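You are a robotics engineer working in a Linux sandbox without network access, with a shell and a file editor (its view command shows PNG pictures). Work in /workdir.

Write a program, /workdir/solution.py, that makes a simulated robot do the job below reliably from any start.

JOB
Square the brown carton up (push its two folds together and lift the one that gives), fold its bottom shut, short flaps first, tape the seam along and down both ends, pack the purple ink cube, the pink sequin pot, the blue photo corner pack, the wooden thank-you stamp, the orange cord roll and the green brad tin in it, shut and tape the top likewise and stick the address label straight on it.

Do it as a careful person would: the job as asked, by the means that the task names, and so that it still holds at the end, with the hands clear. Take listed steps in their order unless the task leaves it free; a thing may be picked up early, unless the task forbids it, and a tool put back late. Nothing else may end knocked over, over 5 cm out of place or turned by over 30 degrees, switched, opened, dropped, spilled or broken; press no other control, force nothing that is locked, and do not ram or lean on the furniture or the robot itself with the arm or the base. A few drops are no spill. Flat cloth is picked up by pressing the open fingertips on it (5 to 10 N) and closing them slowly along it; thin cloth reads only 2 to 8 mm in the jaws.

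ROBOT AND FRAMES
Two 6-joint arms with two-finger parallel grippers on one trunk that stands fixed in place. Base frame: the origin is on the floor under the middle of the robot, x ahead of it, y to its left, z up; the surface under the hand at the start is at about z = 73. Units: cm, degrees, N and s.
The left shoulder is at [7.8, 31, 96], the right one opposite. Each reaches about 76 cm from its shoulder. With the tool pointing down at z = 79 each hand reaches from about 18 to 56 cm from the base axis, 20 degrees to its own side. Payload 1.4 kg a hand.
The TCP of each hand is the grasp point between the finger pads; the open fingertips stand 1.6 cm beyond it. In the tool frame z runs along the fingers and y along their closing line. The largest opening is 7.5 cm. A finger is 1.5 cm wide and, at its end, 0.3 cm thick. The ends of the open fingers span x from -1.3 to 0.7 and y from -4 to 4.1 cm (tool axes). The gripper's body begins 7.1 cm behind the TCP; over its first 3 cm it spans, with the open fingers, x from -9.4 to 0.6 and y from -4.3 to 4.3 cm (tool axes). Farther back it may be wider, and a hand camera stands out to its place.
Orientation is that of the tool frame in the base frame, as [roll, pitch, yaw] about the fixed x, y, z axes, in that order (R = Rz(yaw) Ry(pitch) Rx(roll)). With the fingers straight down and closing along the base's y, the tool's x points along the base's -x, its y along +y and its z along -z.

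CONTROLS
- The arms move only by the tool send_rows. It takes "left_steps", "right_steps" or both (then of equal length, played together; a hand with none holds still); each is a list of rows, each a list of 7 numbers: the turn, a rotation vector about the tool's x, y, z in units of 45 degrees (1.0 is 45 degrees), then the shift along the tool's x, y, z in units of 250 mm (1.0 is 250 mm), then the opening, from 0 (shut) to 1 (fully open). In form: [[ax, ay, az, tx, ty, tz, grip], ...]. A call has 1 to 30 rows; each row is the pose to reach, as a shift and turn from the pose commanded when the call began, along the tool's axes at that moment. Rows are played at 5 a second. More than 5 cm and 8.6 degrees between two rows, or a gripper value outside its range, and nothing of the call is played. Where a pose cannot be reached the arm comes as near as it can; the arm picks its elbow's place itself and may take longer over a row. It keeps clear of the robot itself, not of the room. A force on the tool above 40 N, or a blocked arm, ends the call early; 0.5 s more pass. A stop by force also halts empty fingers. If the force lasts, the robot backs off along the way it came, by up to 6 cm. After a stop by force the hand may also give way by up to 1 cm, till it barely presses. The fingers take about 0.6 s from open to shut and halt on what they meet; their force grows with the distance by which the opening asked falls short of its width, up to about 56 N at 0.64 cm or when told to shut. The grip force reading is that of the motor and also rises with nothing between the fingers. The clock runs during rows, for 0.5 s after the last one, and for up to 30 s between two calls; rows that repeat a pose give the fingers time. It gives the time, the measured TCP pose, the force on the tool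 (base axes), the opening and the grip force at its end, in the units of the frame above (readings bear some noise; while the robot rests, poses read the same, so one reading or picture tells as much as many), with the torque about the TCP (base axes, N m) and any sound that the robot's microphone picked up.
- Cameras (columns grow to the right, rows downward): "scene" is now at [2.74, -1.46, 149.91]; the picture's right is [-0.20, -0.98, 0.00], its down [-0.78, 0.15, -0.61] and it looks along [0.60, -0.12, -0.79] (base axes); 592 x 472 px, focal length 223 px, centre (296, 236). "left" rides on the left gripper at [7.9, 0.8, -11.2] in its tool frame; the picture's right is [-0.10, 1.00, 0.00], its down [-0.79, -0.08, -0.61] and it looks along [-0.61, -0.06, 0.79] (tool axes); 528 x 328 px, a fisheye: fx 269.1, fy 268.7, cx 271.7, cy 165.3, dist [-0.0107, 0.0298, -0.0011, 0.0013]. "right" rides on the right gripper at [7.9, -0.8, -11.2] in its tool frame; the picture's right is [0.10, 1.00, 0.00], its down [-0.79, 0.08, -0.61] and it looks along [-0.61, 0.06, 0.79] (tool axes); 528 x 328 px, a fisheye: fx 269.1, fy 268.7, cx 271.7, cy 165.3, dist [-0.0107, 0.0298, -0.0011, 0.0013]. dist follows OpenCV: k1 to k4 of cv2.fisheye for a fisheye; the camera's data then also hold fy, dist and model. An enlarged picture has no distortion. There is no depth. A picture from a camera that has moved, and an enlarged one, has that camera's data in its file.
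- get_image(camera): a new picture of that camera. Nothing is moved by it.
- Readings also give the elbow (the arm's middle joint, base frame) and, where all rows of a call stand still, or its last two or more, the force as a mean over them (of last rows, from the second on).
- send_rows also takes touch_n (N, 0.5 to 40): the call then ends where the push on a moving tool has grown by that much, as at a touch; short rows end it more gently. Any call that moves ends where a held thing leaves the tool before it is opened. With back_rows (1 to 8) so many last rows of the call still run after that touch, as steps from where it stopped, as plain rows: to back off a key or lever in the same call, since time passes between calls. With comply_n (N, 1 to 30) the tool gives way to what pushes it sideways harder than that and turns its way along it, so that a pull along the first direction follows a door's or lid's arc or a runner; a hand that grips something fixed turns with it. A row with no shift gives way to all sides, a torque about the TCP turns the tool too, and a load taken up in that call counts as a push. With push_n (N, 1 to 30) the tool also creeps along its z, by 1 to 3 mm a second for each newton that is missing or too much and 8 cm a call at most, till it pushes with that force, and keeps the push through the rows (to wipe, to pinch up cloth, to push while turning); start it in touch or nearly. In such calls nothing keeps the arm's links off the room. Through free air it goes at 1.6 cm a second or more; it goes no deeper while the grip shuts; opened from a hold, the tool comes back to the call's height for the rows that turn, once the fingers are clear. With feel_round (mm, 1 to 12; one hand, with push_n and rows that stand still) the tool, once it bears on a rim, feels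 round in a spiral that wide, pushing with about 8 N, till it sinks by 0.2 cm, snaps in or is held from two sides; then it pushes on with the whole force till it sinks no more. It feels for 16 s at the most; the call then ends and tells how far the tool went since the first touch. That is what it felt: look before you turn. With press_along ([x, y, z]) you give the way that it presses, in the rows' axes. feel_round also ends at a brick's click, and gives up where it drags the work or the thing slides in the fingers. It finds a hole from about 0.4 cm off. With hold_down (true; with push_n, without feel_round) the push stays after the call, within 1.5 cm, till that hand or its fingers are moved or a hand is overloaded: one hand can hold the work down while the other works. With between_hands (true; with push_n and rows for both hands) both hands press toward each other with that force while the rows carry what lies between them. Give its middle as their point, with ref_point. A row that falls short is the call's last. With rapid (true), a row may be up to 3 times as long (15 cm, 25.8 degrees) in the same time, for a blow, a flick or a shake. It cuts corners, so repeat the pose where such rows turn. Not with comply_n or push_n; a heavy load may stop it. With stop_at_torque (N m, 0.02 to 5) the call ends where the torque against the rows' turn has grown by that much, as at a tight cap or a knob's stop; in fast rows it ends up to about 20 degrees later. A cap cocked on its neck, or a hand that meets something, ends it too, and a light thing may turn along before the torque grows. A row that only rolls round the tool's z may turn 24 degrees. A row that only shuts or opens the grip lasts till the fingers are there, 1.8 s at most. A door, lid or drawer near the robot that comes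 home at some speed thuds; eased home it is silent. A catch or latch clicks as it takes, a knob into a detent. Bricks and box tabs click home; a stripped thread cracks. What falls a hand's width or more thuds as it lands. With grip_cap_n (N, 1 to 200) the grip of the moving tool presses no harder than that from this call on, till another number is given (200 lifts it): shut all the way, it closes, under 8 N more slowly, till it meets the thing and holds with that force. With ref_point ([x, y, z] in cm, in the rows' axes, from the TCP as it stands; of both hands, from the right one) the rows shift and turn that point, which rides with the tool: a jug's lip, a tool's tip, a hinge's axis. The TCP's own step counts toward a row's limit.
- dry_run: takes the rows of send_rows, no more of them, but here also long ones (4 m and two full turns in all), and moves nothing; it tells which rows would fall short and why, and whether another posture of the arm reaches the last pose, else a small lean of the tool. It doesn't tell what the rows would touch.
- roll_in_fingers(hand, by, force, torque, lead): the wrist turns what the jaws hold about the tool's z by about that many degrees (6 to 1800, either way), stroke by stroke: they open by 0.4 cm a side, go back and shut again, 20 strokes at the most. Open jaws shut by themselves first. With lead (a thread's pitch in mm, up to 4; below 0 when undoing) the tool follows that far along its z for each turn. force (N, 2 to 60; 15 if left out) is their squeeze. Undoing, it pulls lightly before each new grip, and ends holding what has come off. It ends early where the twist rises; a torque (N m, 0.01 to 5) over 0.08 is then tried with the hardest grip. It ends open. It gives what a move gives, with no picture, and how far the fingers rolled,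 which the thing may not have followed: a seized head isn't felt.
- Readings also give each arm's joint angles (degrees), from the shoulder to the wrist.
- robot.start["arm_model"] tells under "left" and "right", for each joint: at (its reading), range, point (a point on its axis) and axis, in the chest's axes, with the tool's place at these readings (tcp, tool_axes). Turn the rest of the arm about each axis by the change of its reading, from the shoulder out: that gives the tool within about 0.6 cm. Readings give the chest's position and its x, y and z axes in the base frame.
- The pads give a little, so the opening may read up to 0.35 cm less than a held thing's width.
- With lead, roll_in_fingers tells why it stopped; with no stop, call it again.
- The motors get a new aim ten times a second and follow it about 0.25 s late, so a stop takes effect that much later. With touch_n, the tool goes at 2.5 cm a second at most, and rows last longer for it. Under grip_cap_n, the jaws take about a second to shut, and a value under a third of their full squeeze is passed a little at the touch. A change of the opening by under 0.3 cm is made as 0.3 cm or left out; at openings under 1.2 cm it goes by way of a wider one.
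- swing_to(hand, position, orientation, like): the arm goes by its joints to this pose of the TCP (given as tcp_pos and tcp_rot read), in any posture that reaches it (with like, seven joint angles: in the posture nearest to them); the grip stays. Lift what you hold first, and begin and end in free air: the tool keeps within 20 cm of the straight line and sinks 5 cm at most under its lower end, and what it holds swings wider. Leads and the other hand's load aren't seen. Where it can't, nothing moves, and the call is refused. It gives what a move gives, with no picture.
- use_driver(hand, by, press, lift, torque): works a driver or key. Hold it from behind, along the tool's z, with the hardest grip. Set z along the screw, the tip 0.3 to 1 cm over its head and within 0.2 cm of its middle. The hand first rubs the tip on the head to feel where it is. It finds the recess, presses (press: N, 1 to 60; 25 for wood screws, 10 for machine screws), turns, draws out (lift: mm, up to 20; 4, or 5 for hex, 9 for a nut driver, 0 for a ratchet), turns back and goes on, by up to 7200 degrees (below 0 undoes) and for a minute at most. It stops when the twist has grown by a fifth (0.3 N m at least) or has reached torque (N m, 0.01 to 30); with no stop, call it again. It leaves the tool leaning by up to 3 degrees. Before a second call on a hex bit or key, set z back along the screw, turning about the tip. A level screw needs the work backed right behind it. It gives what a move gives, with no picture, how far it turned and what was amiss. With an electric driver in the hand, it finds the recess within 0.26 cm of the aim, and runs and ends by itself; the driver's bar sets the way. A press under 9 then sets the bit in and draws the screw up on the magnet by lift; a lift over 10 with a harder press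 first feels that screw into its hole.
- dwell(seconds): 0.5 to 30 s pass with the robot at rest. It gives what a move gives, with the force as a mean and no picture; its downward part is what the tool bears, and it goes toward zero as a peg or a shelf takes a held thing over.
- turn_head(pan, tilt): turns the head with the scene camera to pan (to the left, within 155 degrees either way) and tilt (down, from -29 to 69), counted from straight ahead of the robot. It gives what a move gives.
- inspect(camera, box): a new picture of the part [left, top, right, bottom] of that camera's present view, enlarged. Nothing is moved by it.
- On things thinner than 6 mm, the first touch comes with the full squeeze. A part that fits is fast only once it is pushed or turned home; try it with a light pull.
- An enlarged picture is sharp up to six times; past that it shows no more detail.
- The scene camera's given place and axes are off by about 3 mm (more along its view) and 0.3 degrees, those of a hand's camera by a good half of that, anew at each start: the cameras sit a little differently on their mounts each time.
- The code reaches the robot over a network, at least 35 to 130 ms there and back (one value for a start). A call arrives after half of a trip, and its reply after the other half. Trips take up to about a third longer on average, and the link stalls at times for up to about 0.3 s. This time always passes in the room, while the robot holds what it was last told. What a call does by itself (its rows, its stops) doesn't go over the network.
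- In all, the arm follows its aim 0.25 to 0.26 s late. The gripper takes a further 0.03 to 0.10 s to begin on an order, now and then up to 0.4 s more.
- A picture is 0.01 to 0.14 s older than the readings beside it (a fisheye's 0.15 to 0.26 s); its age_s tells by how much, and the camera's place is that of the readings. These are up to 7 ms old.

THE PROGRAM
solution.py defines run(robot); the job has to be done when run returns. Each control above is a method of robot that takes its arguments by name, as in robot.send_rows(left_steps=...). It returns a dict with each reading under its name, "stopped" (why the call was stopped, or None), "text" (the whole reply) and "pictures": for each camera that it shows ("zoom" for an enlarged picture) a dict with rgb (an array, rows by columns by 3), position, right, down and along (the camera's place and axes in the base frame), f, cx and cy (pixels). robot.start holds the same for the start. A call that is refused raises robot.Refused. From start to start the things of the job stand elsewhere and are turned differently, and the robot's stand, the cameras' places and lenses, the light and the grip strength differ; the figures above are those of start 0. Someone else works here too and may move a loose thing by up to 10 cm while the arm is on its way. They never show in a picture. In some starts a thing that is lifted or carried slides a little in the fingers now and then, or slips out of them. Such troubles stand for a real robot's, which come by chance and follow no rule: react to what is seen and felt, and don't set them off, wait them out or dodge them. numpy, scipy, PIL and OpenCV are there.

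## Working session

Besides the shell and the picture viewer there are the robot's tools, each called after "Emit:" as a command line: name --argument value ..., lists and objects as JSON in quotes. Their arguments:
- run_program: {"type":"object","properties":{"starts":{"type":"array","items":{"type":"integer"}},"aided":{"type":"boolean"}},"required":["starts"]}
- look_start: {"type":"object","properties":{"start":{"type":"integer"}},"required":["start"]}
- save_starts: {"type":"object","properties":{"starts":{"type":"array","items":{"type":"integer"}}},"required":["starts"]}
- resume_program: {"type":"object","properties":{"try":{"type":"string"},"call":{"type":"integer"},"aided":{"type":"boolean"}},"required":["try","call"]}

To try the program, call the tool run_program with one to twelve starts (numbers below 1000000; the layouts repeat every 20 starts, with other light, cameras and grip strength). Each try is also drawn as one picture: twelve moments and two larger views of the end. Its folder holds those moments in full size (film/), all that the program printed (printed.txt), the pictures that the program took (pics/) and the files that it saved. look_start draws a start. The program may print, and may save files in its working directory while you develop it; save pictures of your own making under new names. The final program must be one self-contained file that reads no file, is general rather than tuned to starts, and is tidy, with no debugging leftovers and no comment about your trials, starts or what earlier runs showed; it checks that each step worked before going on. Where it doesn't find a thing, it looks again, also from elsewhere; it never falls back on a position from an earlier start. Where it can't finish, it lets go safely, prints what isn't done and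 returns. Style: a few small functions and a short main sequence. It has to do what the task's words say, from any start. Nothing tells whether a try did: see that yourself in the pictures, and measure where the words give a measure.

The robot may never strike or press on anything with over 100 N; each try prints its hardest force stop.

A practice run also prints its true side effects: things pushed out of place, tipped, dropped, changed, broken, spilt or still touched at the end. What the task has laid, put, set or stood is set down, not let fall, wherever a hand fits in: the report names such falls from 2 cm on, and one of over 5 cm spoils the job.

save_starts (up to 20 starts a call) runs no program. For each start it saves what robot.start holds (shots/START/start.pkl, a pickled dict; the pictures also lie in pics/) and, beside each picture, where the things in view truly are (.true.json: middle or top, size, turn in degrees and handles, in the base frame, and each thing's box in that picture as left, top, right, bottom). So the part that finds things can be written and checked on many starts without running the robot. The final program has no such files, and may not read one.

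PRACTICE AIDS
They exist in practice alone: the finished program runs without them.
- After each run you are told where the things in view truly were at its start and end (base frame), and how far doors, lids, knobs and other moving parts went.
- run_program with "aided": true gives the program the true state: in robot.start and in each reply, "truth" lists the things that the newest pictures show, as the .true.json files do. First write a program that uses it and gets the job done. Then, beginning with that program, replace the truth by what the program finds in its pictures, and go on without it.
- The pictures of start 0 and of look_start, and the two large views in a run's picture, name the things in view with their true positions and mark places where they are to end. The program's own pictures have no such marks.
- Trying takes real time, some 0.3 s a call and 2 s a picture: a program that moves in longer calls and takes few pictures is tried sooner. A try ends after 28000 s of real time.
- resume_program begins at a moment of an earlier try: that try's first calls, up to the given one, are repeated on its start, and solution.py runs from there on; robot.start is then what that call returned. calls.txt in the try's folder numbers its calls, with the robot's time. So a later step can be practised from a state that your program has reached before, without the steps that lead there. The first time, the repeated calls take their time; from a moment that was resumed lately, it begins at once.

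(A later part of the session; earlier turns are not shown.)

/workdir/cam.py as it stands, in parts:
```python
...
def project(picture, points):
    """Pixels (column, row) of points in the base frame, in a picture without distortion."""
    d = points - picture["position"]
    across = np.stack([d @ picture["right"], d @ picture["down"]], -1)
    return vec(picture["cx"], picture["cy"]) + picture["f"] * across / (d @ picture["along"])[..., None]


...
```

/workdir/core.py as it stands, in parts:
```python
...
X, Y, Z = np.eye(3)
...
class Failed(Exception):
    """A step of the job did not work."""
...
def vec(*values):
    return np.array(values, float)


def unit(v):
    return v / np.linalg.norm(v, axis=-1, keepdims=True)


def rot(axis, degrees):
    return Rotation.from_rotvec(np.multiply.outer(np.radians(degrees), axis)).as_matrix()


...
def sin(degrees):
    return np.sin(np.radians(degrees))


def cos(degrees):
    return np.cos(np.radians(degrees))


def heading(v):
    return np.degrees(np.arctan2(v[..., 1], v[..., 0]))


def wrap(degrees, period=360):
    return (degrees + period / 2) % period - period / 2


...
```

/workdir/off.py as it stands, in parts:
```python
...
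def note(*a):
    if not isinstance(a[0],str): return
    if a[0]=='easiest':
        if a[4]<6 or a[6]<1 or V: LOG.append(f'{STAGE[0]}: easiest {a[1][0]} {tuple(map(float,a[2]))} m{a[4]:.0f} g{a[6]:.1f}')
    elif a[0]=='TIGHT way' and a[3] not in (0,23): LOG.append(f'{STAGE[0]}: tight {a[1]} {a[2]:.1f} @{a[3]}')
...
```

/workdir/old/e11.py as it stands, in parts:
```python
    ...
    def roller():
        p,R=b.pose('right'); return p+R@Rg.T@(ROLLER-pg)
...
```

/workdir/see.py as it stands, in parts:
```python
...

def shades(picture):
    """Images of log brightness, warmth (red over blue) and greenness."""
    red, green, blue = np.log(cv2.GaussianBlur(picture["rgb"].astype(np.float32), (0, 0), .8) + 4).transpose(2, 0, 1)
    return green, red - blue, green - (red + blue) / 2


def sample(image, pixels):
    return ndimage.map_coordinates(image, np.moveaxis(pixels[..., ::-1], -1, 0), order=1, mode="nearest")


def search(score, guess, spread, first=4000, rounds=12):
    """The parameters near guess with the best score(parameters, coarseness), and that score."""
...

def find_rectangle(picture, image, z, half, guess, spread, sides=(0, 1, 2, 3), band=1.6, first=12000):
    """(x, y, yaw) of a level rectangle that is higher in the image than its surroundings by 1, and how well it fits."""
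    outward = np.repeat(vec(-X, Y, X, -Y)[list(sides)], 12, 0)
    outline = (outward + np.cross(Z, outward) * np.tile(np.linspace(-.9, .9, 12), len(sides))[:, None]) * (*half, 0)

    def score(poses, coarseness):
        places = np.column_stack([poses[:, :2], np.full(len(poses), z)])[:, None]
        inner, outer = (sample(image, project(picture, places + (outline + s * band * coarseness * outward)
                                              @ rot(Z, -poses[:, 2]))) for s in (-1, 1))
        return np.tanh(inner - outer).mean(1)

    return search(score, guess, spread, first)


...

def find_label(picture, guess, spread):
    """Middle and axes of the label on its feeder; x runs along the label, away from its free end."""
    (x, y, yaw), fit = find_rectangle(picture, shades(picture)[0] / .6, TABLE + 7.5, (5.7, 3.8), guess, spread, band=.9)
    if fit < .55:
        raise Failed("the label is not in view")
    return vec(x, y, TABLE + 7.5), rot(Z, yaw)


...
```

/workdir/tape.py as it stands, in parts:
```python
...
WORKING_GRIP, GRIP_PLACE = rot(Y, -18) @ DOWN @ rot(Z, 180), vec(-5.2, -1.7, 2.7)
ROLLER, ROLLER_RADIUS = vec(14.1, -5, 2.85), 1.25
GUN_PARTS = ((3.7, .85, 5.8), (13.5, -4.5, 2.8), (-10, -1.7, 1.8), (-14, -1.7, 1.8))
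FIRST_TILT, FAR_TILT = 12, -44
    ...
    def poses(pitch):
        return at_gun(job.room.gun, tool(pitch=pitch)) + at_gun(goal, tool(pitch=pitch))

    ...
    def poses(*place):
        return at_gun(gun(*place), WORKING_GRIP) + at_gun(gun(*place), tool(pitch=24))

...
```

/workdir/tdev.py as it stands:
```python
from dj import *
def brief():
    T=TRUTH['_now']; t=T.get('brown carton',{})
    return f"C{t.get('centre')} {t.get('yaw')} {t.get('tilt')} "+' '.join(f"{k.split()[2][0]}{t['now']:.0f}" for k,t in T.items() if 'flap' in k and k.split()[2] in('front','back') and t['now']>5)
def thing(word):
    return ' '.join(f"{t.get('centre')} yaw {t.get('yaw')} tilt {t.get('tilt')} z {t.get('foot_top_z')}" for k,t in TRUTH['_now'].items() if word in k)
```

Emit:
run_program --starts '[1]' --aided true

```text
start 1: the program ran to its end; ended at 371 s after 206 calls; force stops 0; side effects: swap gun is still touched; picture: runs/076_start1/film.png
truly, at the start (base frame, cm): brown carton middle [41.7, -12.7, 73.2], turned -106.0 degrees; purple ink cube middle [35.2, 30.9, 74.6], turned -102.0 degrees; brown carton inside top [37.4, -11.5, 80.8], turned -106.0 degrees; pink sequin pot middle [34.1, 23.4, 74.8], turned -97.0 degrees; blue photo corner pack middle [33.0, 15.9, 74.7], turned -101.0 degrees; wooden thank-you stamp middle [42.7, 29.8, 74.7], turned -96.0 degrees; orange cord roll middle [41.6, 22.3, 74.9], turned -100.0 degrees; green brad tin middle [40.5, 14.8, 74.5], turned -95.0 degrees; address label middle [55.6, 11.2, 80.5], turned -80.0 degrees; brown carton left bottom flap middle [34.5, -7.0, 73.8], turned to 0.0 degrees (shut 90.0, open 0.0); brown carton front bottom flap middle [33.2, -10.2, 73.2], turned to 0.0 degrees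 (shut 90.0, open 0.0); brown carton left wall middle [42.7, -9.3, 73.8], turned to 2.0 degrees (shut 90.0, open 0.0); brown carton back bottom flap middle [29.0, -24.6, 74.1], turned to 0.0 degrees (shut 90.0, open 0.0); supplies tray middle [37.9, 22.8, 73.5], turned -98.0 degrees; brown carton back wall middle [37.5, -27.1, 74.1], turned to 178.0 degrees (shut 90.0, open 0.0); brown carton left top flap middle [50.8, -11.7, 73.8], turned to 0.0 degrees (shut 90.0, open 0.0)
truly, at the end (base frame, cm): brown carton middle [22.7, -9.9, 85.6], turned -53.0 degrees; purple ink cube middle [35.2, 30.9, 74.6], turned -102.0 degrees; brown carton inside top [28.9, -5.3, 90.1], turned -53.0 degrees; pink sequin pot middle [34.1, 23.4, 74.8], turned -97.0 degrees; blue photo corner pack middle [33.0, 15.9, 74.7], turned -101.0 degrees; wooden thank-you stamp middle [42.7, 29.8, 74.7], turned -96.0 degrees; orange cord roll middle [41.6, 22.3, 74.9], turned -100.0 degrees; green brad tin middle [40.5, 14.8, 74.5], turned -95.0 degrees; address label middle [55.6, 11.2, 80.5], turned -80.0 degrees; teal tape gun middle [35.4, -11.9, 101.3], turned -59.0 degrees; brown carton back top flap middle [34.7, -0.2, 76.8], turned to -0.4 degrees (shut 90.0, open 0.0); brown carton back wall middle [34.7, -0.2, 85.6], turned to 87.6 degrees (shut 90.0, open 0.0); brown carton back bottom flap middle [31.9, -2.3, 92.4], turned to 64.5 degrees (shut 90.0, open 0.0); brown carton front bottom flap middle [25.6, -7.8, 92.2], turned to 67.8 degrees (shut 90.0, open 0.0); brown carton right bottom flap middle [33.0, -11.1, 90.3], turned to 90.1 degrees (shut 90.0, open 0.0); label feeder middle [58.2, 11.6, 76.7], turned -80.0 degrees
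truly, parts that move: brown carton left bottom flap turns from 90 (shut) to 0 (open) degrees: 0 at the start, 0 to 148.2 on the way, 89.9 at the end; brown carton front bottom flap turns from 90 (shut) to 0 (open) degrees: 0 at the start, -0.6 to 90.4 on the way, 67.8 at the end; brown carton left wall turns from 90 (shut) to 0 (open) degrees: 2 at the start, 2 to 135 on the way, 87.4 at the end; brown carton back bottom flap turns from 90 (shut) to 0 (open) degrees: 0 at the start, -19.2 to 90.4 on the way, 64.5 at the end; brown carton back wall turns from 90 (shut) to 0 (open) degrees: 178 at the start, 45 to 178 on the way, 87.6 at the end; brown carton left top flap turns from 90 (shut) to 0 (open) degrees: 0 at the start, 0 to 0 on the way, -0 at the end; brown carton front top flap turns from 90 (shut) to 0 (open) degrees: 0 at the start, -0.8 to 6.6 on the way, 6.3 at the end; window handle turns from 0 (shut) to 90 (open) degrees: 0 at the start, 0 to 0 on the way, 0 at the end
 90 b53 f53
[181] press 7.0 [ 0.2  0.8 -2.1] [ 0.  -0.1  0.6] [-1.7  2.4 10.8] C[28.9, -14.9, 85.6] -55.0 90 b53 f53
[182] press 12.0 [ 0.4  1.5 -3.6] [ 0.1 -0.1  0.2] [-0.9  2.2 14.3] C[28.7, -15.0, 85.6] -55.0 90 b53 f53
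[183] press 14.6 [ 0.5  1.9 -4.4] [ 0.6  1.9 -4.2] [-1.1  0.4  0.8] C[28.1, -15.2, 85.6] -55.0 90 b53
[184] press 21.6 [ 0.7  3.1 -6.3] [ 0.8  3.4 -6.4] [-0.1  0.3  0.6] C[28.1, -15.2, 85.6] -55.0 90 b53
[185] press 28.6 [ 0.8  4.3 -8.1] [ 1.2  4.6 -8.4] [-3.6  1.2  0.3] C[28.1, -15.2, 85.6] -55.0 90 b53
[186] press 35.6 [ 1.   5.7 -9.8] [  1.1   6.2 -10.3] [ 1.8 -1.3 -0.4] C[28.1, -15.2, 85.6] -55.0 90 b53
[187] press 42.6 [  1.1   7.2 -11.3] [  1.4   7.7 -11.9] [-0.3 -0.3  0.8] C[28.1, -15.2, 85.6] -55.0 90 b53
[188]  C[28.1, -15.2, 85.6] yaw-55 tilt90 bbf=53 lbf=90 w 87.4
[189] -0.6 1.2 [-2.7  1.8 -2.2] mis [ 0.   0.  -0.5] F [ 2. -1.  1.] C[26.8, -13.3, 85.6] -55.
[190] 0.4 -0.8 [ 0.1  0.9 -0.1] mis [ 0.   0.  -0.5] F [ 1. -0.  1.] heard: snap C[26.0, -11.9, 85.6] -50.
[191] 0.4 -0.8 [-0.   0.3 -0.1] mis [ 0.   0.  -0.5] F [-0.  2.  0.] C[26.0, -11.9, 85.6] -50.
[192] 12.6 -0.8 [-1.9 -4.1  2.4] mis [ 0.   0.  -0.5] F [ 4. -5.  2.] C[23.3, -10.4, 85.5] -49.
[193] 12.6 -0.8 [-2.3 -4.5  2.4] mis [ 0.   0.  -0.5] F [ 2. -2.  2.] C[23.2, -10.5, 85.4] -50.
[194] 12.6 -0.8 [-2.7 -5.1  2.5] mis [ 0.   0.  -0.5] F [ 0. -2.  2.] C[23.3, -10.5, 85.5] -50.
[195] 12.6 -1.5 [-3.  -5.4  2.7] mis [ 0.   0.  -0.5] F [ 2. -2.  2.] C[22.9, -10.2, 85.5] -52.
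[196] 12.6 -2.2 [-3.1 -5.5  2.8] mis [ 0.   0.  -0.5] F [ 1. -0.  3.] C[22.7, -10.0, 85.6] -53.
[197] 12.6 -2.9 [-3.2 -5.6  2.8] mis [ 0.   0.  -0.5] F [1. 0. 3.] C[22.7, -10.0, 85.6] -53.
[198] 12.6 -3.6 [-3.2 -5.9  3. ] mis [ 0.   0.  -0.5] F [ 1. -1.  3.] C[22.7, -10.0, 85.6] -53.
[199] 12.6 -4.3 [-3.2 -6.1  3.4] mis [ 0.   0.  -0.5] F [ 1. -1.  5.] C[22.7, -10.0, 85.6] -53.
[200] 12.6 -5.0 [-3.3 -6.3  3.6] mis [ 0.   0.  -0.5] F [1. 0. 5.] C[22.7, -10.0, 85.6] -53.
[201] 12.6 -5.0 [-3.1 -6.4  3.3] mis [ 0.   0.  -0.5] F [1. 0. 3.] C[22.7, -10.0, 85.6] -53.
[202] 12.6 -5.0 [-2.9 -6.6  3. ] mis [ 0.   0.  -0.5] F [1. 0. 3.] C[22.7, -10.0, 85.6] -53.
[203] 12.6 -5.0 [-2.5 -6.7  2.6] mis [ 0.   0.  -0.5] F [ 1. -0.  3.] C[22.7, -10.0, 85.6] -53.
[204] 12.6 -5.0 [-2.1 -6.6  2.2] mis [ 0.   0.  -0.5] F [2. 1. 4.] C[22.7, -10.0, 85.6] -53.
[205] 12.6 -5.0 [-1.5 -6.5  1.8] mis [ 0.   0.  -0.5] F [ 1. -0.  2.] C[22.7, -9.9, 85.6] -53.0
[206]  C[22.7, -9.9, 85.6] yaw-53 tilt90 bbf=64 fbf=68 rbf=90 w 92.4
```

```bash
cd /workdir && cut -c1-200 runs/076_start1/printed.txt | sed -n '30,175p'
```

```text
[52] [ 0.7  0.  -1.5]
[52]  C[33.9, -17.6, 78.6] yaw-96 tilt27 bbf=-14 w 91.5
[53] [-2.   1.4 -1.9]
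[53]  C[27.7, -14.7, 85.0] yaw-89 tilt66 bbf=-10 w 91.4
[54] [-0.6 -0.4  0.7]
[54]  C[27.8, -14.4, 84.8] yaw-89 tilt67 bbf=-9 w 87.8
[55] [-3.   2.5  3.1]
[55]  C[32.9, -14.2, 85.6] yaw-89 tilt90 bbf=3 w 84.4
[56]  C[32.8, -14.2, 85.6] yaw-89 tilt90 bbf=-4 w 84.2
[58]  C[32.8, -14.2, 85.6] yaw-89 tilt90 w 84.2
[58] carton [ 40.4 -14.1] 1.0
[58] STOOD
[58] easiest right (8, -64, 25) margin 29.0 gap 17.6
[58] easiest right (18,) margin 32.0 gap 5.1
[62] gun 2.2
[70] GUN MOVED
[70] easiest left (0,) margin 28.0 gap 2.6
[70] easiest right (4,) margin 15.0 gap 2.1
[87] 90 [ 2.7 -0.3  3.5] [ 0.4 -1.8  4.5] [-0.1 -0.5  0. ] [-0.2  0.7 -0.1]
[87]  C[32.8, -13.8, 85.6] yaw-89 tilt90 lbf=99 rbf=94 bbf=-4 w 88.1
[94] 140 [ 1.8 -3.9  1.6] [0.6 1.2 4. ] [-0.3  1.1 -0.4] [ 0.  -0.7 -0.3]
[94]  C[32.7, -13.8, 85.6] yaw-89 tilt90 lbf=148 rbf=147 w 88.1
[101]  C[32.7, -13.8, 85.6] yaw-88 tilt90 rbf=90 w 88.6
[101] carton [ 40.3 -13.5] 2.0
[101] SHORT
[101] easiest left (40, 6) margin 28.0 gap 10.6
[109]  C[36.5, -22.8, 85.6] yaw-53 tilt90 rbf=90 w 90.0
[109] carton [ 42.6 -18.2] 37.0
[109] SLID
[109] easiest right (0, 4) margin 8.0 gap 16.4
[114] 0 [-0.9  0.7  2.5] [1.4 0.1 0. ] [ 0.1  0.2 -0.4] [ 0.1 -0.2  0.1] C[36.5, -22.8, 85.6] -53.0 90 
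[115] 5 [0.6 0.1 4.2] [-2.1  0.2 -0.9] [-0.4  0.3 -0.9] [ 0.2 -0.2  0.1] C[36.5, -22.9, 85.6] -53.0 90 
[116] 10 [1.6 0.5 5.1] [-2.  -0.5  1.7] [-0.9  0.5 -1.5] [ 0.4 -0.   0.1] C[36.4, -22.9, 85.6] -53.0 90 
[117] 15 [2.6 0.3 6.2] [-3.  -0.9  2.2] [-1.4  0.6 -2.2] [ 0.6  0.1 -0. ] C[36.4, -22.9, 85.6] -53.0 90 f6
[118] 20 [ 2.7 -0.5  7.6] [-3.9 -2.1  5.2] [-1.6  1.  -3. ] [ 0.9  0.3 -0.2] C[36.5, -22.9, 85.6] -53.0 90 f10 b14
[119] 26 [ 1.   2.9 11. ] [-4.5 -1.2 10.6] [-1.8  1.3 -3.8] [ 1.   0.4 -0.4] C[36.5, -22.9, 85.6] -53.0 90 f18 b18
[120] 33 [ 1.  -0.4 10.8] [-3.1 -0.1  8.9] [-1.9  1.8 -4.5] [ 0.8  0.3 -0.4] C[36.5, -22.9, 85.6] -53.0 90 f28 b28
[121] 41 [ 2.2 -1.4 11.4] [-4.6  0.1  7.5] [-1.9  2.2 -4.7] [ 0.8  0.4 -0.4] C[36.7, -22.8, 85.6] -53.0 90 f35 b42
[122] 50 [ 4.7  0.7 13.5] [-4.9 -2.9  1.7] [-2.4  2.1 -5.3] [ 1.4  0.7 -0.2] C[36.9, -22.8, 85.6] -52.0 90 f39 b44
[123] 59 [ 3.9  0.8 12.9] [-3.7 -1.7  0.5] [-2.4  2.1 -5.4] [ 1.4  0.9 -0.1] C[36.7, -22.9, 85.6] -50.0 90 f55 b58
[124] 68 [ 2.4  1.5 10.7] [-3.5 -0.1  0.1] [-2.4  2.  -5. ] [ 0.9  0.6 -0.1] C[36.6, -23.0, 85.6] -49.0 90 f68 b70
[125] 76 [ 2.9 -1.1  8. ] [1.6 0.1 2.2] [-2.3  1.8 -4.5] [0.4 0.3 0. ] C[36.6, -23.0, 85.6] -49.0 90 f77 b83
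[126] 83 [1.6 2.9 8.9] [ 3.8 -0.5  2.7] [-2.1  1.6 -4.1] [-0.   0.1 -0.1] C[36.5, -23.1, 85.6] -49.0 90 f81 b90
[127] 88 [-1.1  4.8 10.6] [2.6 0.5 5.8] [-2.1  1.6 -4.1] [-0.4  0.  -0.1] C[36.5, -23.1, 85.6] -49.0 90 f86 b90
[128] 90 [-1.2  2.6 11.4] [4.9 0.8 5.1] [-2.1  1.6 -4.3] [-0.7  0.  -0.1] C[36.5, -23.2, 85.6] -49.0 90 f89 b90
[128] LONG
[129] easiest left (0, 34) margin 45.0 gap 3.7
[129] TIGHT way left -1.4 23
[134] press 0 [0. 0. 0.] [ 0.  -0.2  0.4] [-1.5  2.2  7.3] C[36.5, -23.1, 85.6] -49.0 90 f90 b90
[135] press 7.0 [-1.   1.3 -1.6] [-0.  -0.2  0.2] [-0.2  1.3 13.3] C[36.6, -23.1, 85.6] -49.0 90 f90 b90
[136] press 13.1 [-1.9  2.5 -2.9] [-0.1  0.2 -0.3] [-1.3  2.  21.8] C[36.6, -23.1, 85.6] -49.0 90 f90 b90
[139] HELD
[143] gun 2.2
[145] GUN
[149] -15 3 [ 0.3 -0.   0. ] mis [0. 0. 0.] F [-3.  1. -2.] C[36.6, -23.1, 85.6] -49.
[150] -15 -5 [-0.2  0.2  0.3] mis [0. 0. 0.] F [ 1. -1.  1.] C[36.6, -23.1, 85.6] -49.
[151] -15 -5 [-0.1  0.1  0.1] mis [0. 0. 0.] F [-1.  2. -0.] C[36.6, -23.1, 85.6] -49.
[152] -12.6 -5 [-0.   0.7 -0.1] mis [0. 0. 0.] F [ 2. -2.  1.] C[36.6, -23.1, 85.6] -49.
[153] -12.6 -5 [-0.   0.9 -0. ] mis [0. 0. 0.] F [ 0. -2. -1.] C[36.6, -23.1, 85.6] -49.
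[154] -12.6 -5 [-0.1  1.3  0.1] mis [0. 0. 0.] F [ 2. -4. -0.] C[36.6, -23.1, 85.6] -49.
[155] -12.6 -4.2 [-0.1  1.3 -0.2] mis [0. 0. 0.] F [ 2. -4. -1.] C[36.6, -23.1, 85.6] -49.
[156] -12.6 -3.4 [ 0.   1.4 -0.2] mis [0. 0. 0.] F [ 3. -4. -2.] C[36.6, -23.0, 85.6] -49.
[157] -12.6 -2.6 [-0.   1.4 -0. ] mis [0. 0. 0.] F [ 4. -4. -2.] C[36.6, -23.0, 85.6] -49.
[158] -12.6 -1.8 [-0.   1.4  0.1] mis [0. 0. 0.] F [ 4. -4. -2.] C[36.6, -23.0, 85.6] -49.
[159] -12.6 -1.0 [-0.   1.4 -0.1] mis [0. 0. 0.] F [ 4. -4. -2.] C[36.6, -23.0, 85.6] -49.
[160] -12.6 -0.2 [-0.   1.4  0.1] mis [0. 0. 0.] F [ 3. -4. -1.] C[36.6, -23.0, 85.6] -49.
[161] -12.6 0.6 [-0.   1.4  0.1] mis [0. 0. 0.] F [ 2. -3. -1.] C[36.6, -23.0, 85.6] -49.
[162] -12.6 1.4 [0.  1.5 0.1] mis [0. 0. 0.] F [ 3. -5.  1.] C[36.6, -23.0, 85.6] -49.
[163] -12.6 2.2 [-1.3  7.6  1.8] mis [0. 0. 0.] F [-3.  1. -2.] C[36.6, -23.0, 85.6] -49.
[164] -10.2 3.2 [ 0.3 -0.2 -0.1] mis [0. 0. 0.] F [-0. -0. -1.] C[36.6, -23.0, 85.6] -49.
[165] -10.2 3.2 [ 0.2 -0.2  0.1] mis [0. 0. 0.] F [ 1. -1.  0.] C[36.6, -23.0, 85.6] -49.
[166] -10.2 1.2 [-0.2 -1.6 -0.8] mis [ 0.   0.  -0.5] F [ 4. -3.  1.] C[36.6, -23.0, 85.6] -49.
[167] -10.2 1.2 [-1.1 -1.6 -2.1] mis [ 0.   0.  -0.5] F [ 3. -2. -0.] C[36.6, -23.0, 85.6] -49.
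[168] -8.8 1.2 [-1.  -2.8 -2.2] mis [ 0.   0.  -0.5] F [ 4. -4.  1.] C[36.6, -23.0, 85.6] -49.
[169] -7.4 1.2 [-1.  -4.1 -2.3] mis [ 0.   0.  -0.5] F [ 6. -5.  0.] C[36.6, -23.0, 85.6] -49.
[170] -6.0 1.2 [-0.7 -5.3 -2.4] mis [ 0.   0.  -0.5] F [ 5. -5.  1.] C[36.6, -23.0, 85.6] -49.
[171] -4.6 1.2 [-0.7 -6.4 -2.3] mis [ 0.   0.  -0.5] F [ 6. -6.  0.] C[36.6, -23.0, 85.6] -49.
[172] -3.2 1.2 [-0.4 -7.5 -2.2] mis [ 0.   0.  -0.5] F [ 6. -7.  1.] C[36.6, -23.0, 85.6] -49.
[173] -1.8 1.2 [-0.3 -8.5 -2.1] mis [ 0.   0.  -0.5] F [ 6. -8.  1.] C[36.6, -23.0, 85.6] -49.
[174] easiest left (8.5, -110, 44, -150) margin 28.0 gap 2.1
[180] press 0 [-0.  0.  0.] [-0.1 -0.2  1.1] [0.2 1.  4.7] C[29.0, -14.8, 85.6] -55.0 90 b53 f53
[181] press 7.0 [ 0.2  0.8 -2.1] [ 0.  -0.1  0.6] [-1.7  2.4 10.8] C[28.9, -14.9, 85.6] -55.0 90 b53 f53
[182] press 12.0 [ 0.4  1.5 -3.6] [ 0.1 -0.1  0.2] [-0.9  2.2 14.3] C[28.7, -15.0, 85.6] -55.0 90 b53 f53
[183] press 14.6 [ 0.5  1.9 -4.4] [ 0.6  1.9 -4.2] [-1.1  0.4  0.8] C[28.1, -15.2, 85.6] -55.0 90 b53
[184] press 21.6 [ 0.7  3.1 -6.3] [ 0.8  3.4 -6.4] [-0.1  0.3  0.6] C[28.1, -15.2, 85.6] -55.0 90 b53
[185] press 28.6 [ 0.8  4.3 -8.1] [ 1.2  4.6 -8.4] [-3.6  1.2  0.3] C[28.1, -15.2, 85.6] -55.0 90 b53
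[186] press 35.6 [ 1.   5.7 -9.8] [  1.1   6.2 -10.3] [ 1.8 -1.3 -0.4] C[28.1, -15.2, 85.6] -55.0 90 b53
[187] press 42.6 [  1.1   7.2 -11.3] [  1.4   7.7 -11.9] [-0.3 -0.3  0.8] C[28.1, -15.2, 85.6] -55.0 90 b53
[188]  C[28.1, -15.2, 85.6] yaw-55 tilt90 bbf=53 lbf=90 w 87.4
[189] -0.6 1.2 [-2.7  1.8 -2.2] mis [ 0.   0.  -0.5] F [ 2. -1.  1.] C[26.8, -13.3, 85.6] -55.
[190] 0.4 -0.8 [ 0.1  0.9 -0.1] mis [ 0.   0.  -0.5] F [ 1. -0.  1.] heard: snap C[26.0, -11.9, 85.6] -50.
[191] 0.4 -0.8 [-0.   0.3 -0.1] mis [ 0.   0.  -0.5] F [-0.  2.  0.] C[26.0, -11.9, 85.6] -50.
[192] 12.6 -0.8 [-1.9 -4.1  2.4] mis [ 0.   0.  -0.5] F [ 4. -5.  2.] C[23.3, -10.4, 85.5] -49.
[193] 12.6 -0.8 [-2.3 -4.5  2.4] mis [ 0.   0.  -0.5] F [ 2. -2.  2.] C[23.2, -10.5, 85.4] -50.
[194] 12.6 -0.8 [-2.7 -5.1  2.5] mis [ 0.   0.  -0.5] F [ 0. -2.  2.] C[23.3, -10.5, 85.5] -50.
[195] 12.6 -1.5 [-3.  -5.4  2.7] mis [ 0.   0.  -0.5] F [ 2. -2.  2.] C[22.9, -10.2, 85.5] -52.
[196] 12.6 -2.2 [-3.1 -5.5  2.8] mis [ 0.   0.  -0.5] F [ 1. -0.  3.] C[22.7, -10.0, 85.6] -53.
[197] 12.6 -2.9 [-3.2 -5.6  2.8] mis [ 0.   0.  -0.5] F [1. 0. 3.] C[22.7, -10.0, 85.6] -53.
[198] 12.6 -3.6 [-3.2 -5.9  3. ] mis [ 0.   0.  -0.5] F [ 1. -1.  3.] C[22.7, -10.0, 85.6] -53.
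[199] 12.6 -4.3 [-3.2 -6.1  3.4] mis [ 0.   0.  -0.5] F [ 1. -1.  5.] C[22.7, -10.0, 85.6] -53.
[200] 12.6 -5.0 [-3.3 -6.3  3.6] mis [ 0.   0.  -0.5] F [1. 0. 5.] C[22.7, -10.0, 85.6] -53.
[201] 12.6 -5.0 [-3.1 -6.4  3.3] mis [ 0.   0.  -0.5] F [1. 0. 3.] C[22.7, -10.0, 85.6] -53.
[202] 12.6 -5.0 [-2.9 -6.6  3. ] mis [ 0.   0.  -0.5] F [1. 0. 3.] C[22.7, -10.0, 85.6] -53.
[203] 12.6 -5.0 [-2.5 -6.7  2.6] mis [ 0.   0.  -0.5] F [ 1. -0.  3.] C[22.7, -10.0, 85.6] -53.
[204] 12.6 -5.0 [-2.1 -6.6  2.2] mis [ 0.   0.  -0.5] F [2. 1. 4.] C[22.7, -10.0, 85.6] -53.
[205] 12.6 -5.0 [-1.5 -6.5  1.8] mis [ 0.   0.  -0.5] F [ 1. -0.  2.] C[22.7, -9.9, 85.6] -53.0
[206]  C[22.7, -9.9, 85.6] yaw-53 tilt90 bbf=64 fbf=68 rbf=90 w 92.4
```

View /workdir/runs/076_start1/film.png

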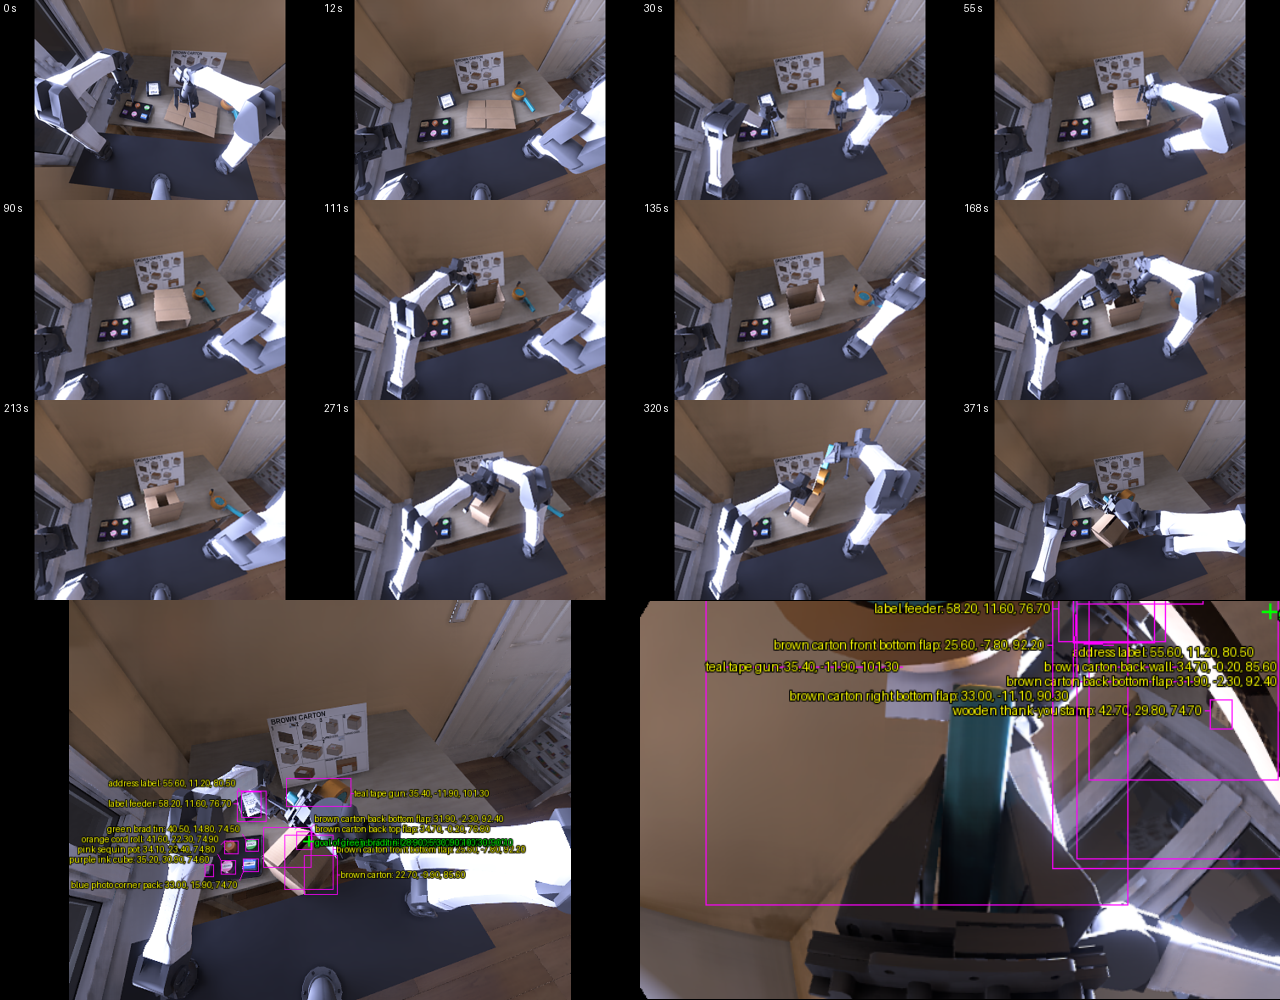

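```bash
cd /workdir && ls runs/076_start1 runs/076_start1/pics; python3 - <<'E'
import pickle,glob
from PIL import Image
d=pickle.load(open(glob.glob('runs/076_start1/gun*.pkl')[0],'rb'))
print([t for k,t in d['truth'].items() if 'gun' in k]); print(d['pose']); print({k:v for k,v in d['pic'].items() if k!='rgb'}, d['pic']['rgb'].shape)
Image.fromarray(d['pic']['rgb']).save('/tmp/m.png')
E
```

```text
runs/076_start1:
aims.pkl
calls.txt
film
film.png
gun148.pkl
look101.pkl
look109.pkl
look46.pkl
look58.pkl
pics
printed.txt
solution.py

runs/076_start1/pics:
000_left.json
000_left.png
000_right.json
000_right.png
000_scene.json
000_scene.png
006_scene.json
006_scene.png
007_zoom.json
007_zoom.png
058_zoom.json
058_zoom.png
074_zoom.json
074_zoom.png
075_zoom.json
075_zoom.png
125_zoom.json
125_zoom.png
134_zoom.json
134_zoom.png
169_zoom.json
169_zoom.png
178_zoom.json
178_zoom.png
220_zoom.json
220_zoom.png
239_zoom.json
239_zoom.png
[{'name': 'teal tape gun', 'centre': [51.0, -31.4, 106.2], 'size': [30.7, 12.5, 5.8], 'yaw': 145.0, 'tilt': 86, 'foot_top_z': [89.7, 122.6], 'handles': [[51.7, -31.2, 115.6]]}]
(array([ 51.57, -30.42, 112.64]), array([[-0.41755907, -0.55593115,  0.71873846],
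       [-0.016041  ,  0.79538287,  0.60589501],
       [-0.90850818,  0.24146767, -0.34103703]]))
{'position': array([  2.33,  -1.86, 149.56]), 'right': array([-0.26  , -0.9656,  0.    ]), 'down': array([-0.7909,  0.213 , -0.5737]), 'along': array([ 0.5539, -0.1492, -0.8191]), 'f': 1120.6, 'cx': 49.3, 'cy': 484.9, 'age_s': 0.028} (472, 592, 3)
```

View /tmp/m.png

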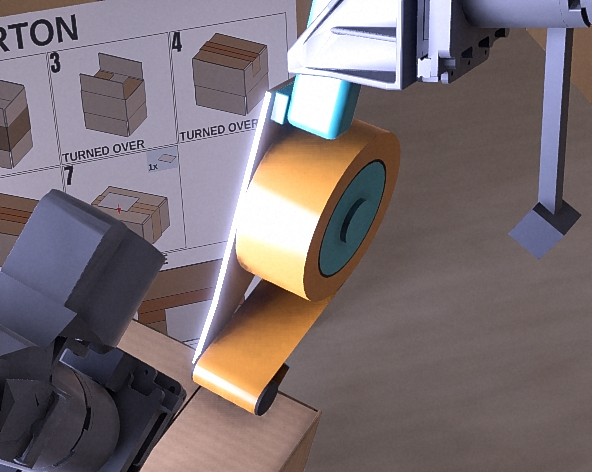

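```bash
cd /workdir && cat > g1.py <<'E'
from tdev import *
import glob,sys
from PIL import Image
def true_gun(t,guess):
    c,h=vec(*t['centre']),vec(*t['handles'][0])
    def res(v):
        R=Rotation.from_rotvec(v).as_matrix()@guess
        e=np.abs(R[2])@np.array(t['size'])
        return np.r_[(R@vec(-9.2,-1.7,0)-(h-c))*10,wrap(heading(R@X)-t['yaw'])*np.linalg.norm(R[:2,0])*2,np.degrees(np.arccos(R[2,2]))-t['tilt'],v*3]
    r=optimize.least_squares(res,np.zeros(3)); R=Rotation.from_rotvec(r.x).as_matrix()@guess
    return c-R@vec(0,0,2.9),R,r.fun
if __name__=='__main__':
  d=pickle.load(open(sys.argv[1],'rb')); pic=d['pic']; p,A=d['pose']
  R=A@WORKING_GRIP.T; o=p-R@GRIP_PLACE
  ot,Rt,f=true_gun(d['truth']['teal tape gun'],R); print(f, 'roller read',o+R@ROLLER,'true',ot+Rt@ROLLER,'grip',ot+Rt@GRIP_PLACE-p, Rotation.from_matrix(R.T@Rt).as_rotvec(degrees=True))
  im=cv2.resize(pic['rgb'],None,fx=2,fy=2,interpolation=cv2.INTER_CUBIC)
  a=np.arange(0,360,10)
  for (oo,RR),col in (((o,R),(255,0,0)),((ot,Rt),(0,255,0))):
    for c,r in (((3.7,.85,5.3),5.4),((3.7,.85,.4),5.4),((3.7,.85,5.3),3.8),((14.1,-5,5.3),1.25),((14.1,-5,.4),1.25)):
        P=vec(*c)+r*np.stack([cos(a),sin(a),0*a],1)
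        for u in project(pic,oo+P@RR.T)*2: cv2.circle(im,tuple(u.round().astype(int)),1,col,-1)
  Image.fromarray(im[100:,300:900]).save('/tmp/m.png')
E
python3 g1.py runs/076_start1/gun148.pkl
```

```text
Traceback (most recent call last):
  File "/workdir/g1.py", line 13, in <module>
    d=pickle.load(open(sys.argv[1],'rb')); pic=d['pic']; p,A=d['pose']
      ^^^^^^
NameError: name 'pickle' is not defined. Did you forget to import 'pickle'?
```

View /tmp/m.png

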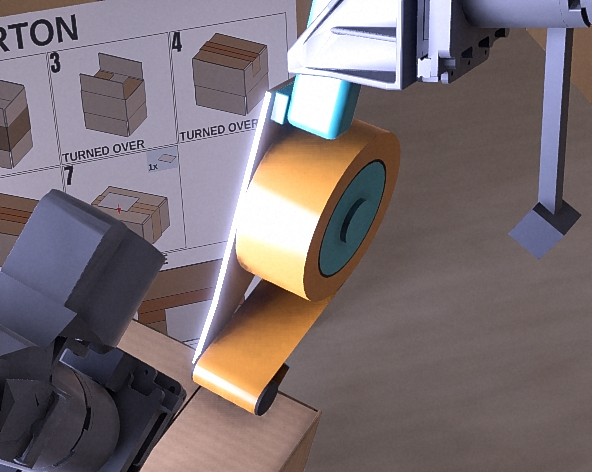

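```bash
cd /workdir && sed -i '1i from aid import *' g1.py && python3 g1.py runs/076_start1/gun148.pkl
```

```text
[-0.11 -0.06 -0.72  0.   -0.11 -0.13  0.01  0.05] roller read [ 46.24 -24.56  94.73] true [ 45.66 -25.61  93.48] grip [-0.44 -0.16 -1.03] [-0.45 -1.76  2.02]
```

View /tmp/m.png

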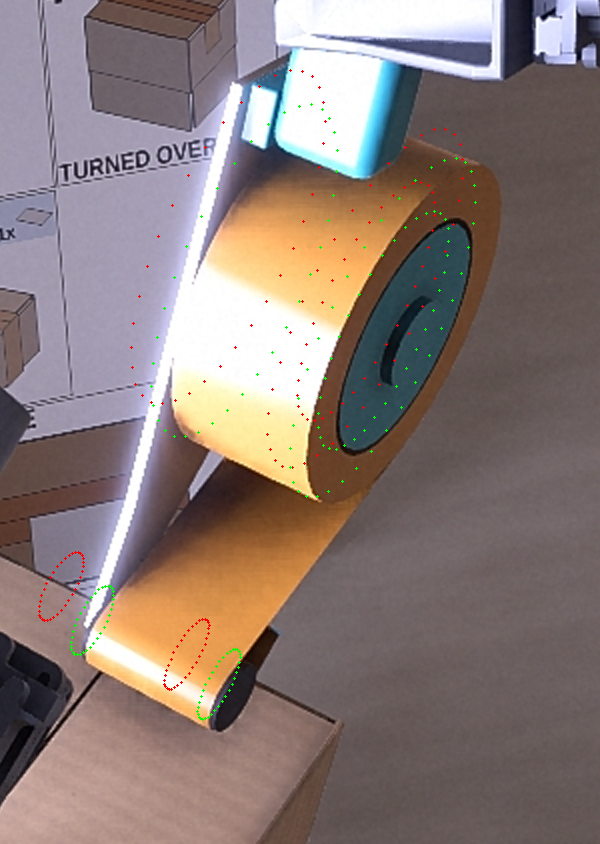

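```bash
cd /workdir && python3 - <<'E'
s=open('see.py').read()
s=s.replace('''def find_rectangle(''','''def contrast(picture, image, points, outward):
    """How clearly the image is higher inside an outline than outside, on average over the outline's points."""
    inner, outer = (sample(image, project(picture, points + s * outward)) for s in (-1, 1))
    return np.tanh(inner - outer).mean(-1)


def ring(first=0, last=345, count=24):
    return rot(Z, np.linspace(first, last, count)) @ X


def find_rectangle(''')
s=s.replace('''        places = np.column_stack([poses[:, :2], np.full(len(poses), z)])[:, None]
        inner, outer = (sample(image, project(picture, places + (outline + s * band * coarseness * outward)
                                              @ rot(Z, -poses[:, 2]))) for s in (-1, 1))
        return np.tanh(inner - outer).mean(1)
''','''        places, turns = np.column_stack([poses[:, :2], np.full(len(poses), z)])[:, None], rot(Z, -poses[:, 2])
        return contrast(picture, image, places + outline @ turns, band * coarseness * outward @ turns)
''')
s=s.replace('''def find_label(''','''def find_held_gun(picture, origin, axes):
    """Origin and axes of the gun in the hand, which are near these, from the outlines of its hub, tape and roller."""
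    light, warmth, _ = shades(picture)
    rim = unit(np.cross((origin + axes @ ROLLER - picture["position"]) @ axes, Z))
    rim, span = rim * np.sign(rim[0]), np.linspace(vec(10.5, -.65, 2.85), vec(13, -5.55, 2.85), 10)
    outlines = [(warmth / .6, HUB + 3.85 * ring(), -ring()), (-light / .5, ROLLER + 2.45 * Z + 1.2 * ring(), ring()),
                (warmth / .5, span + 2.42 * Z, Z[None]), (warmth / .5, span - 2.42 * Z, -Z[None]),
                (warmth / .5, ROLLER + 1.27 * rim + np.linspace(-2, 2, 10)[:, None] * Z, rim[None])]

    def moved(changes):
        return origin + changes[..., :3], Rotation.from_rotvec(changes[..., 3:], degrees=True).as_matrix() @ axes

    def score(changes, coarseness):
        origins, turned = moved(changes)
        turned = turned.transpose(0, 2, 1)
        fits = [contrast(picture, image, origins[:, None] + points @ turned, outward @ turned * coarseness)
                for image, points, outward in outlines]
        return (2 * fits[0] + sum(fits[1:])) / 6 - ((changes / (1.5, 1.5, 1.5, 4, 4, 4)) ** 2).sum(1) * .004

    change, fit = search(score, np.zeros(6), (2.5, 2.5, 2.5, 5, 5, 5), 12000, 24)
    note("held gun", change, fit * 100)
    if fit < .45:
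        raise Failed("the tape gun is not seen in the hand")
    return moved(change)


def find_label(''')
s=s.replace('''def shades(''','''HUB, ROLLER, ROLLER_RADIUS = vec(3.7, .85, 5.3), vec(14.1, -5, 2.85), 1.25


def shades(''')
open('see.py','w').write(s)
s=open('tape.py').read()
s=s.replace("ROLLER, ROLLER_RADIUS = vec(14.1, -5, 2.85), 1.25\n","")
open('tape.py','w').write(s)
s=open('g1.py').read()
s=s.replace("  im=cv2","  import see,time; see.note=note; t=time.time(); of,Rf=find_held_gun(pic,o,R); print(time.time()-t,'fit',of+Rf@ROLLER,'err',of+Rf@ROLLER-ot-Rt@ROLLER)\n  im=cv2").replace("((o,R),(255,0,0))","((of,Rf),(255,0,0))")
open('g1.py','w').write(s)
E
python3 g1.py runs/076_start1/gun148.pkl
```

```text
[-0.11 -0.06 -0.72  0.   -0.11 -0.13  0.01  0.05] roller read [ 46.24 -24.56  94.73] true [ 45.66 -25.61  93.48] grip [-0.44 -0.16 -1.03] [-0.45 -1.76  2.02]
[0] held gun [-1.  -0.8 -1.  -1.2  2.3  0.8] 72.3
0.2827470302581787 fit [ 44.73 -25.76  93.9 ] err [-0.93 -0.15  0.42]
```

View /tmp/m.png

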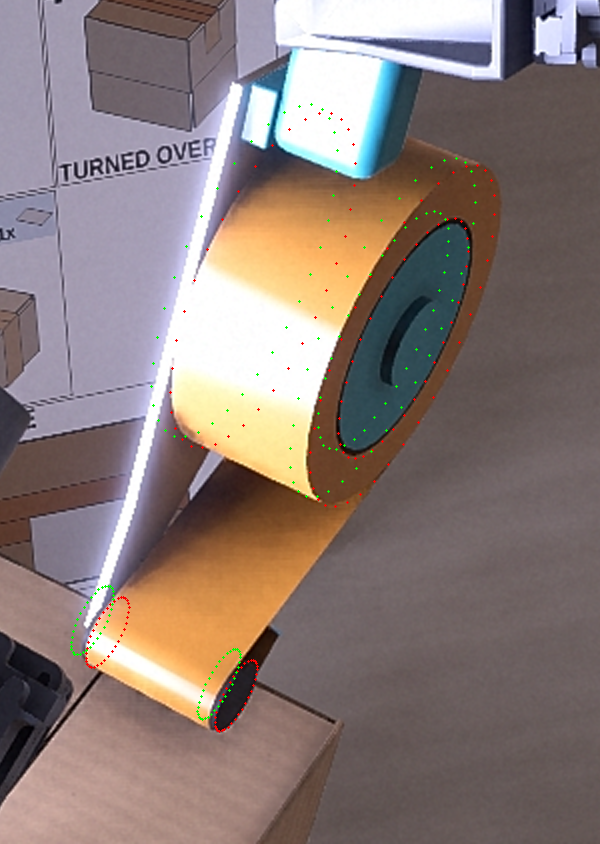

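```bash
cd /workdir && cat > c1.py <<'E'
from aid import *
from see import *
import glob,sys
from PIL import Image
rows=[]
for f in ['runs/076_start1/look%d.pkl'%n for n in (46,58,101,109)]:
    d=pickle.load(open(f,'rb')); p=d['pic']; l,w,g=shades(p)
    rows.append(np.concatenate([p['rgb'],np.repeat(np.clip((w+.2)*255/.9,0,255)[...,None],3,2).astype(np.uint8)],0))
im=np.concatenate(rows,1); Image.fromarray(cv2.resize(im,None,fx=.75,fy=.75,interpolation=cv2.INTER_AREA)).save('/tmp/m.png')
E
python3 c1.py
```

```text
(no output)
```

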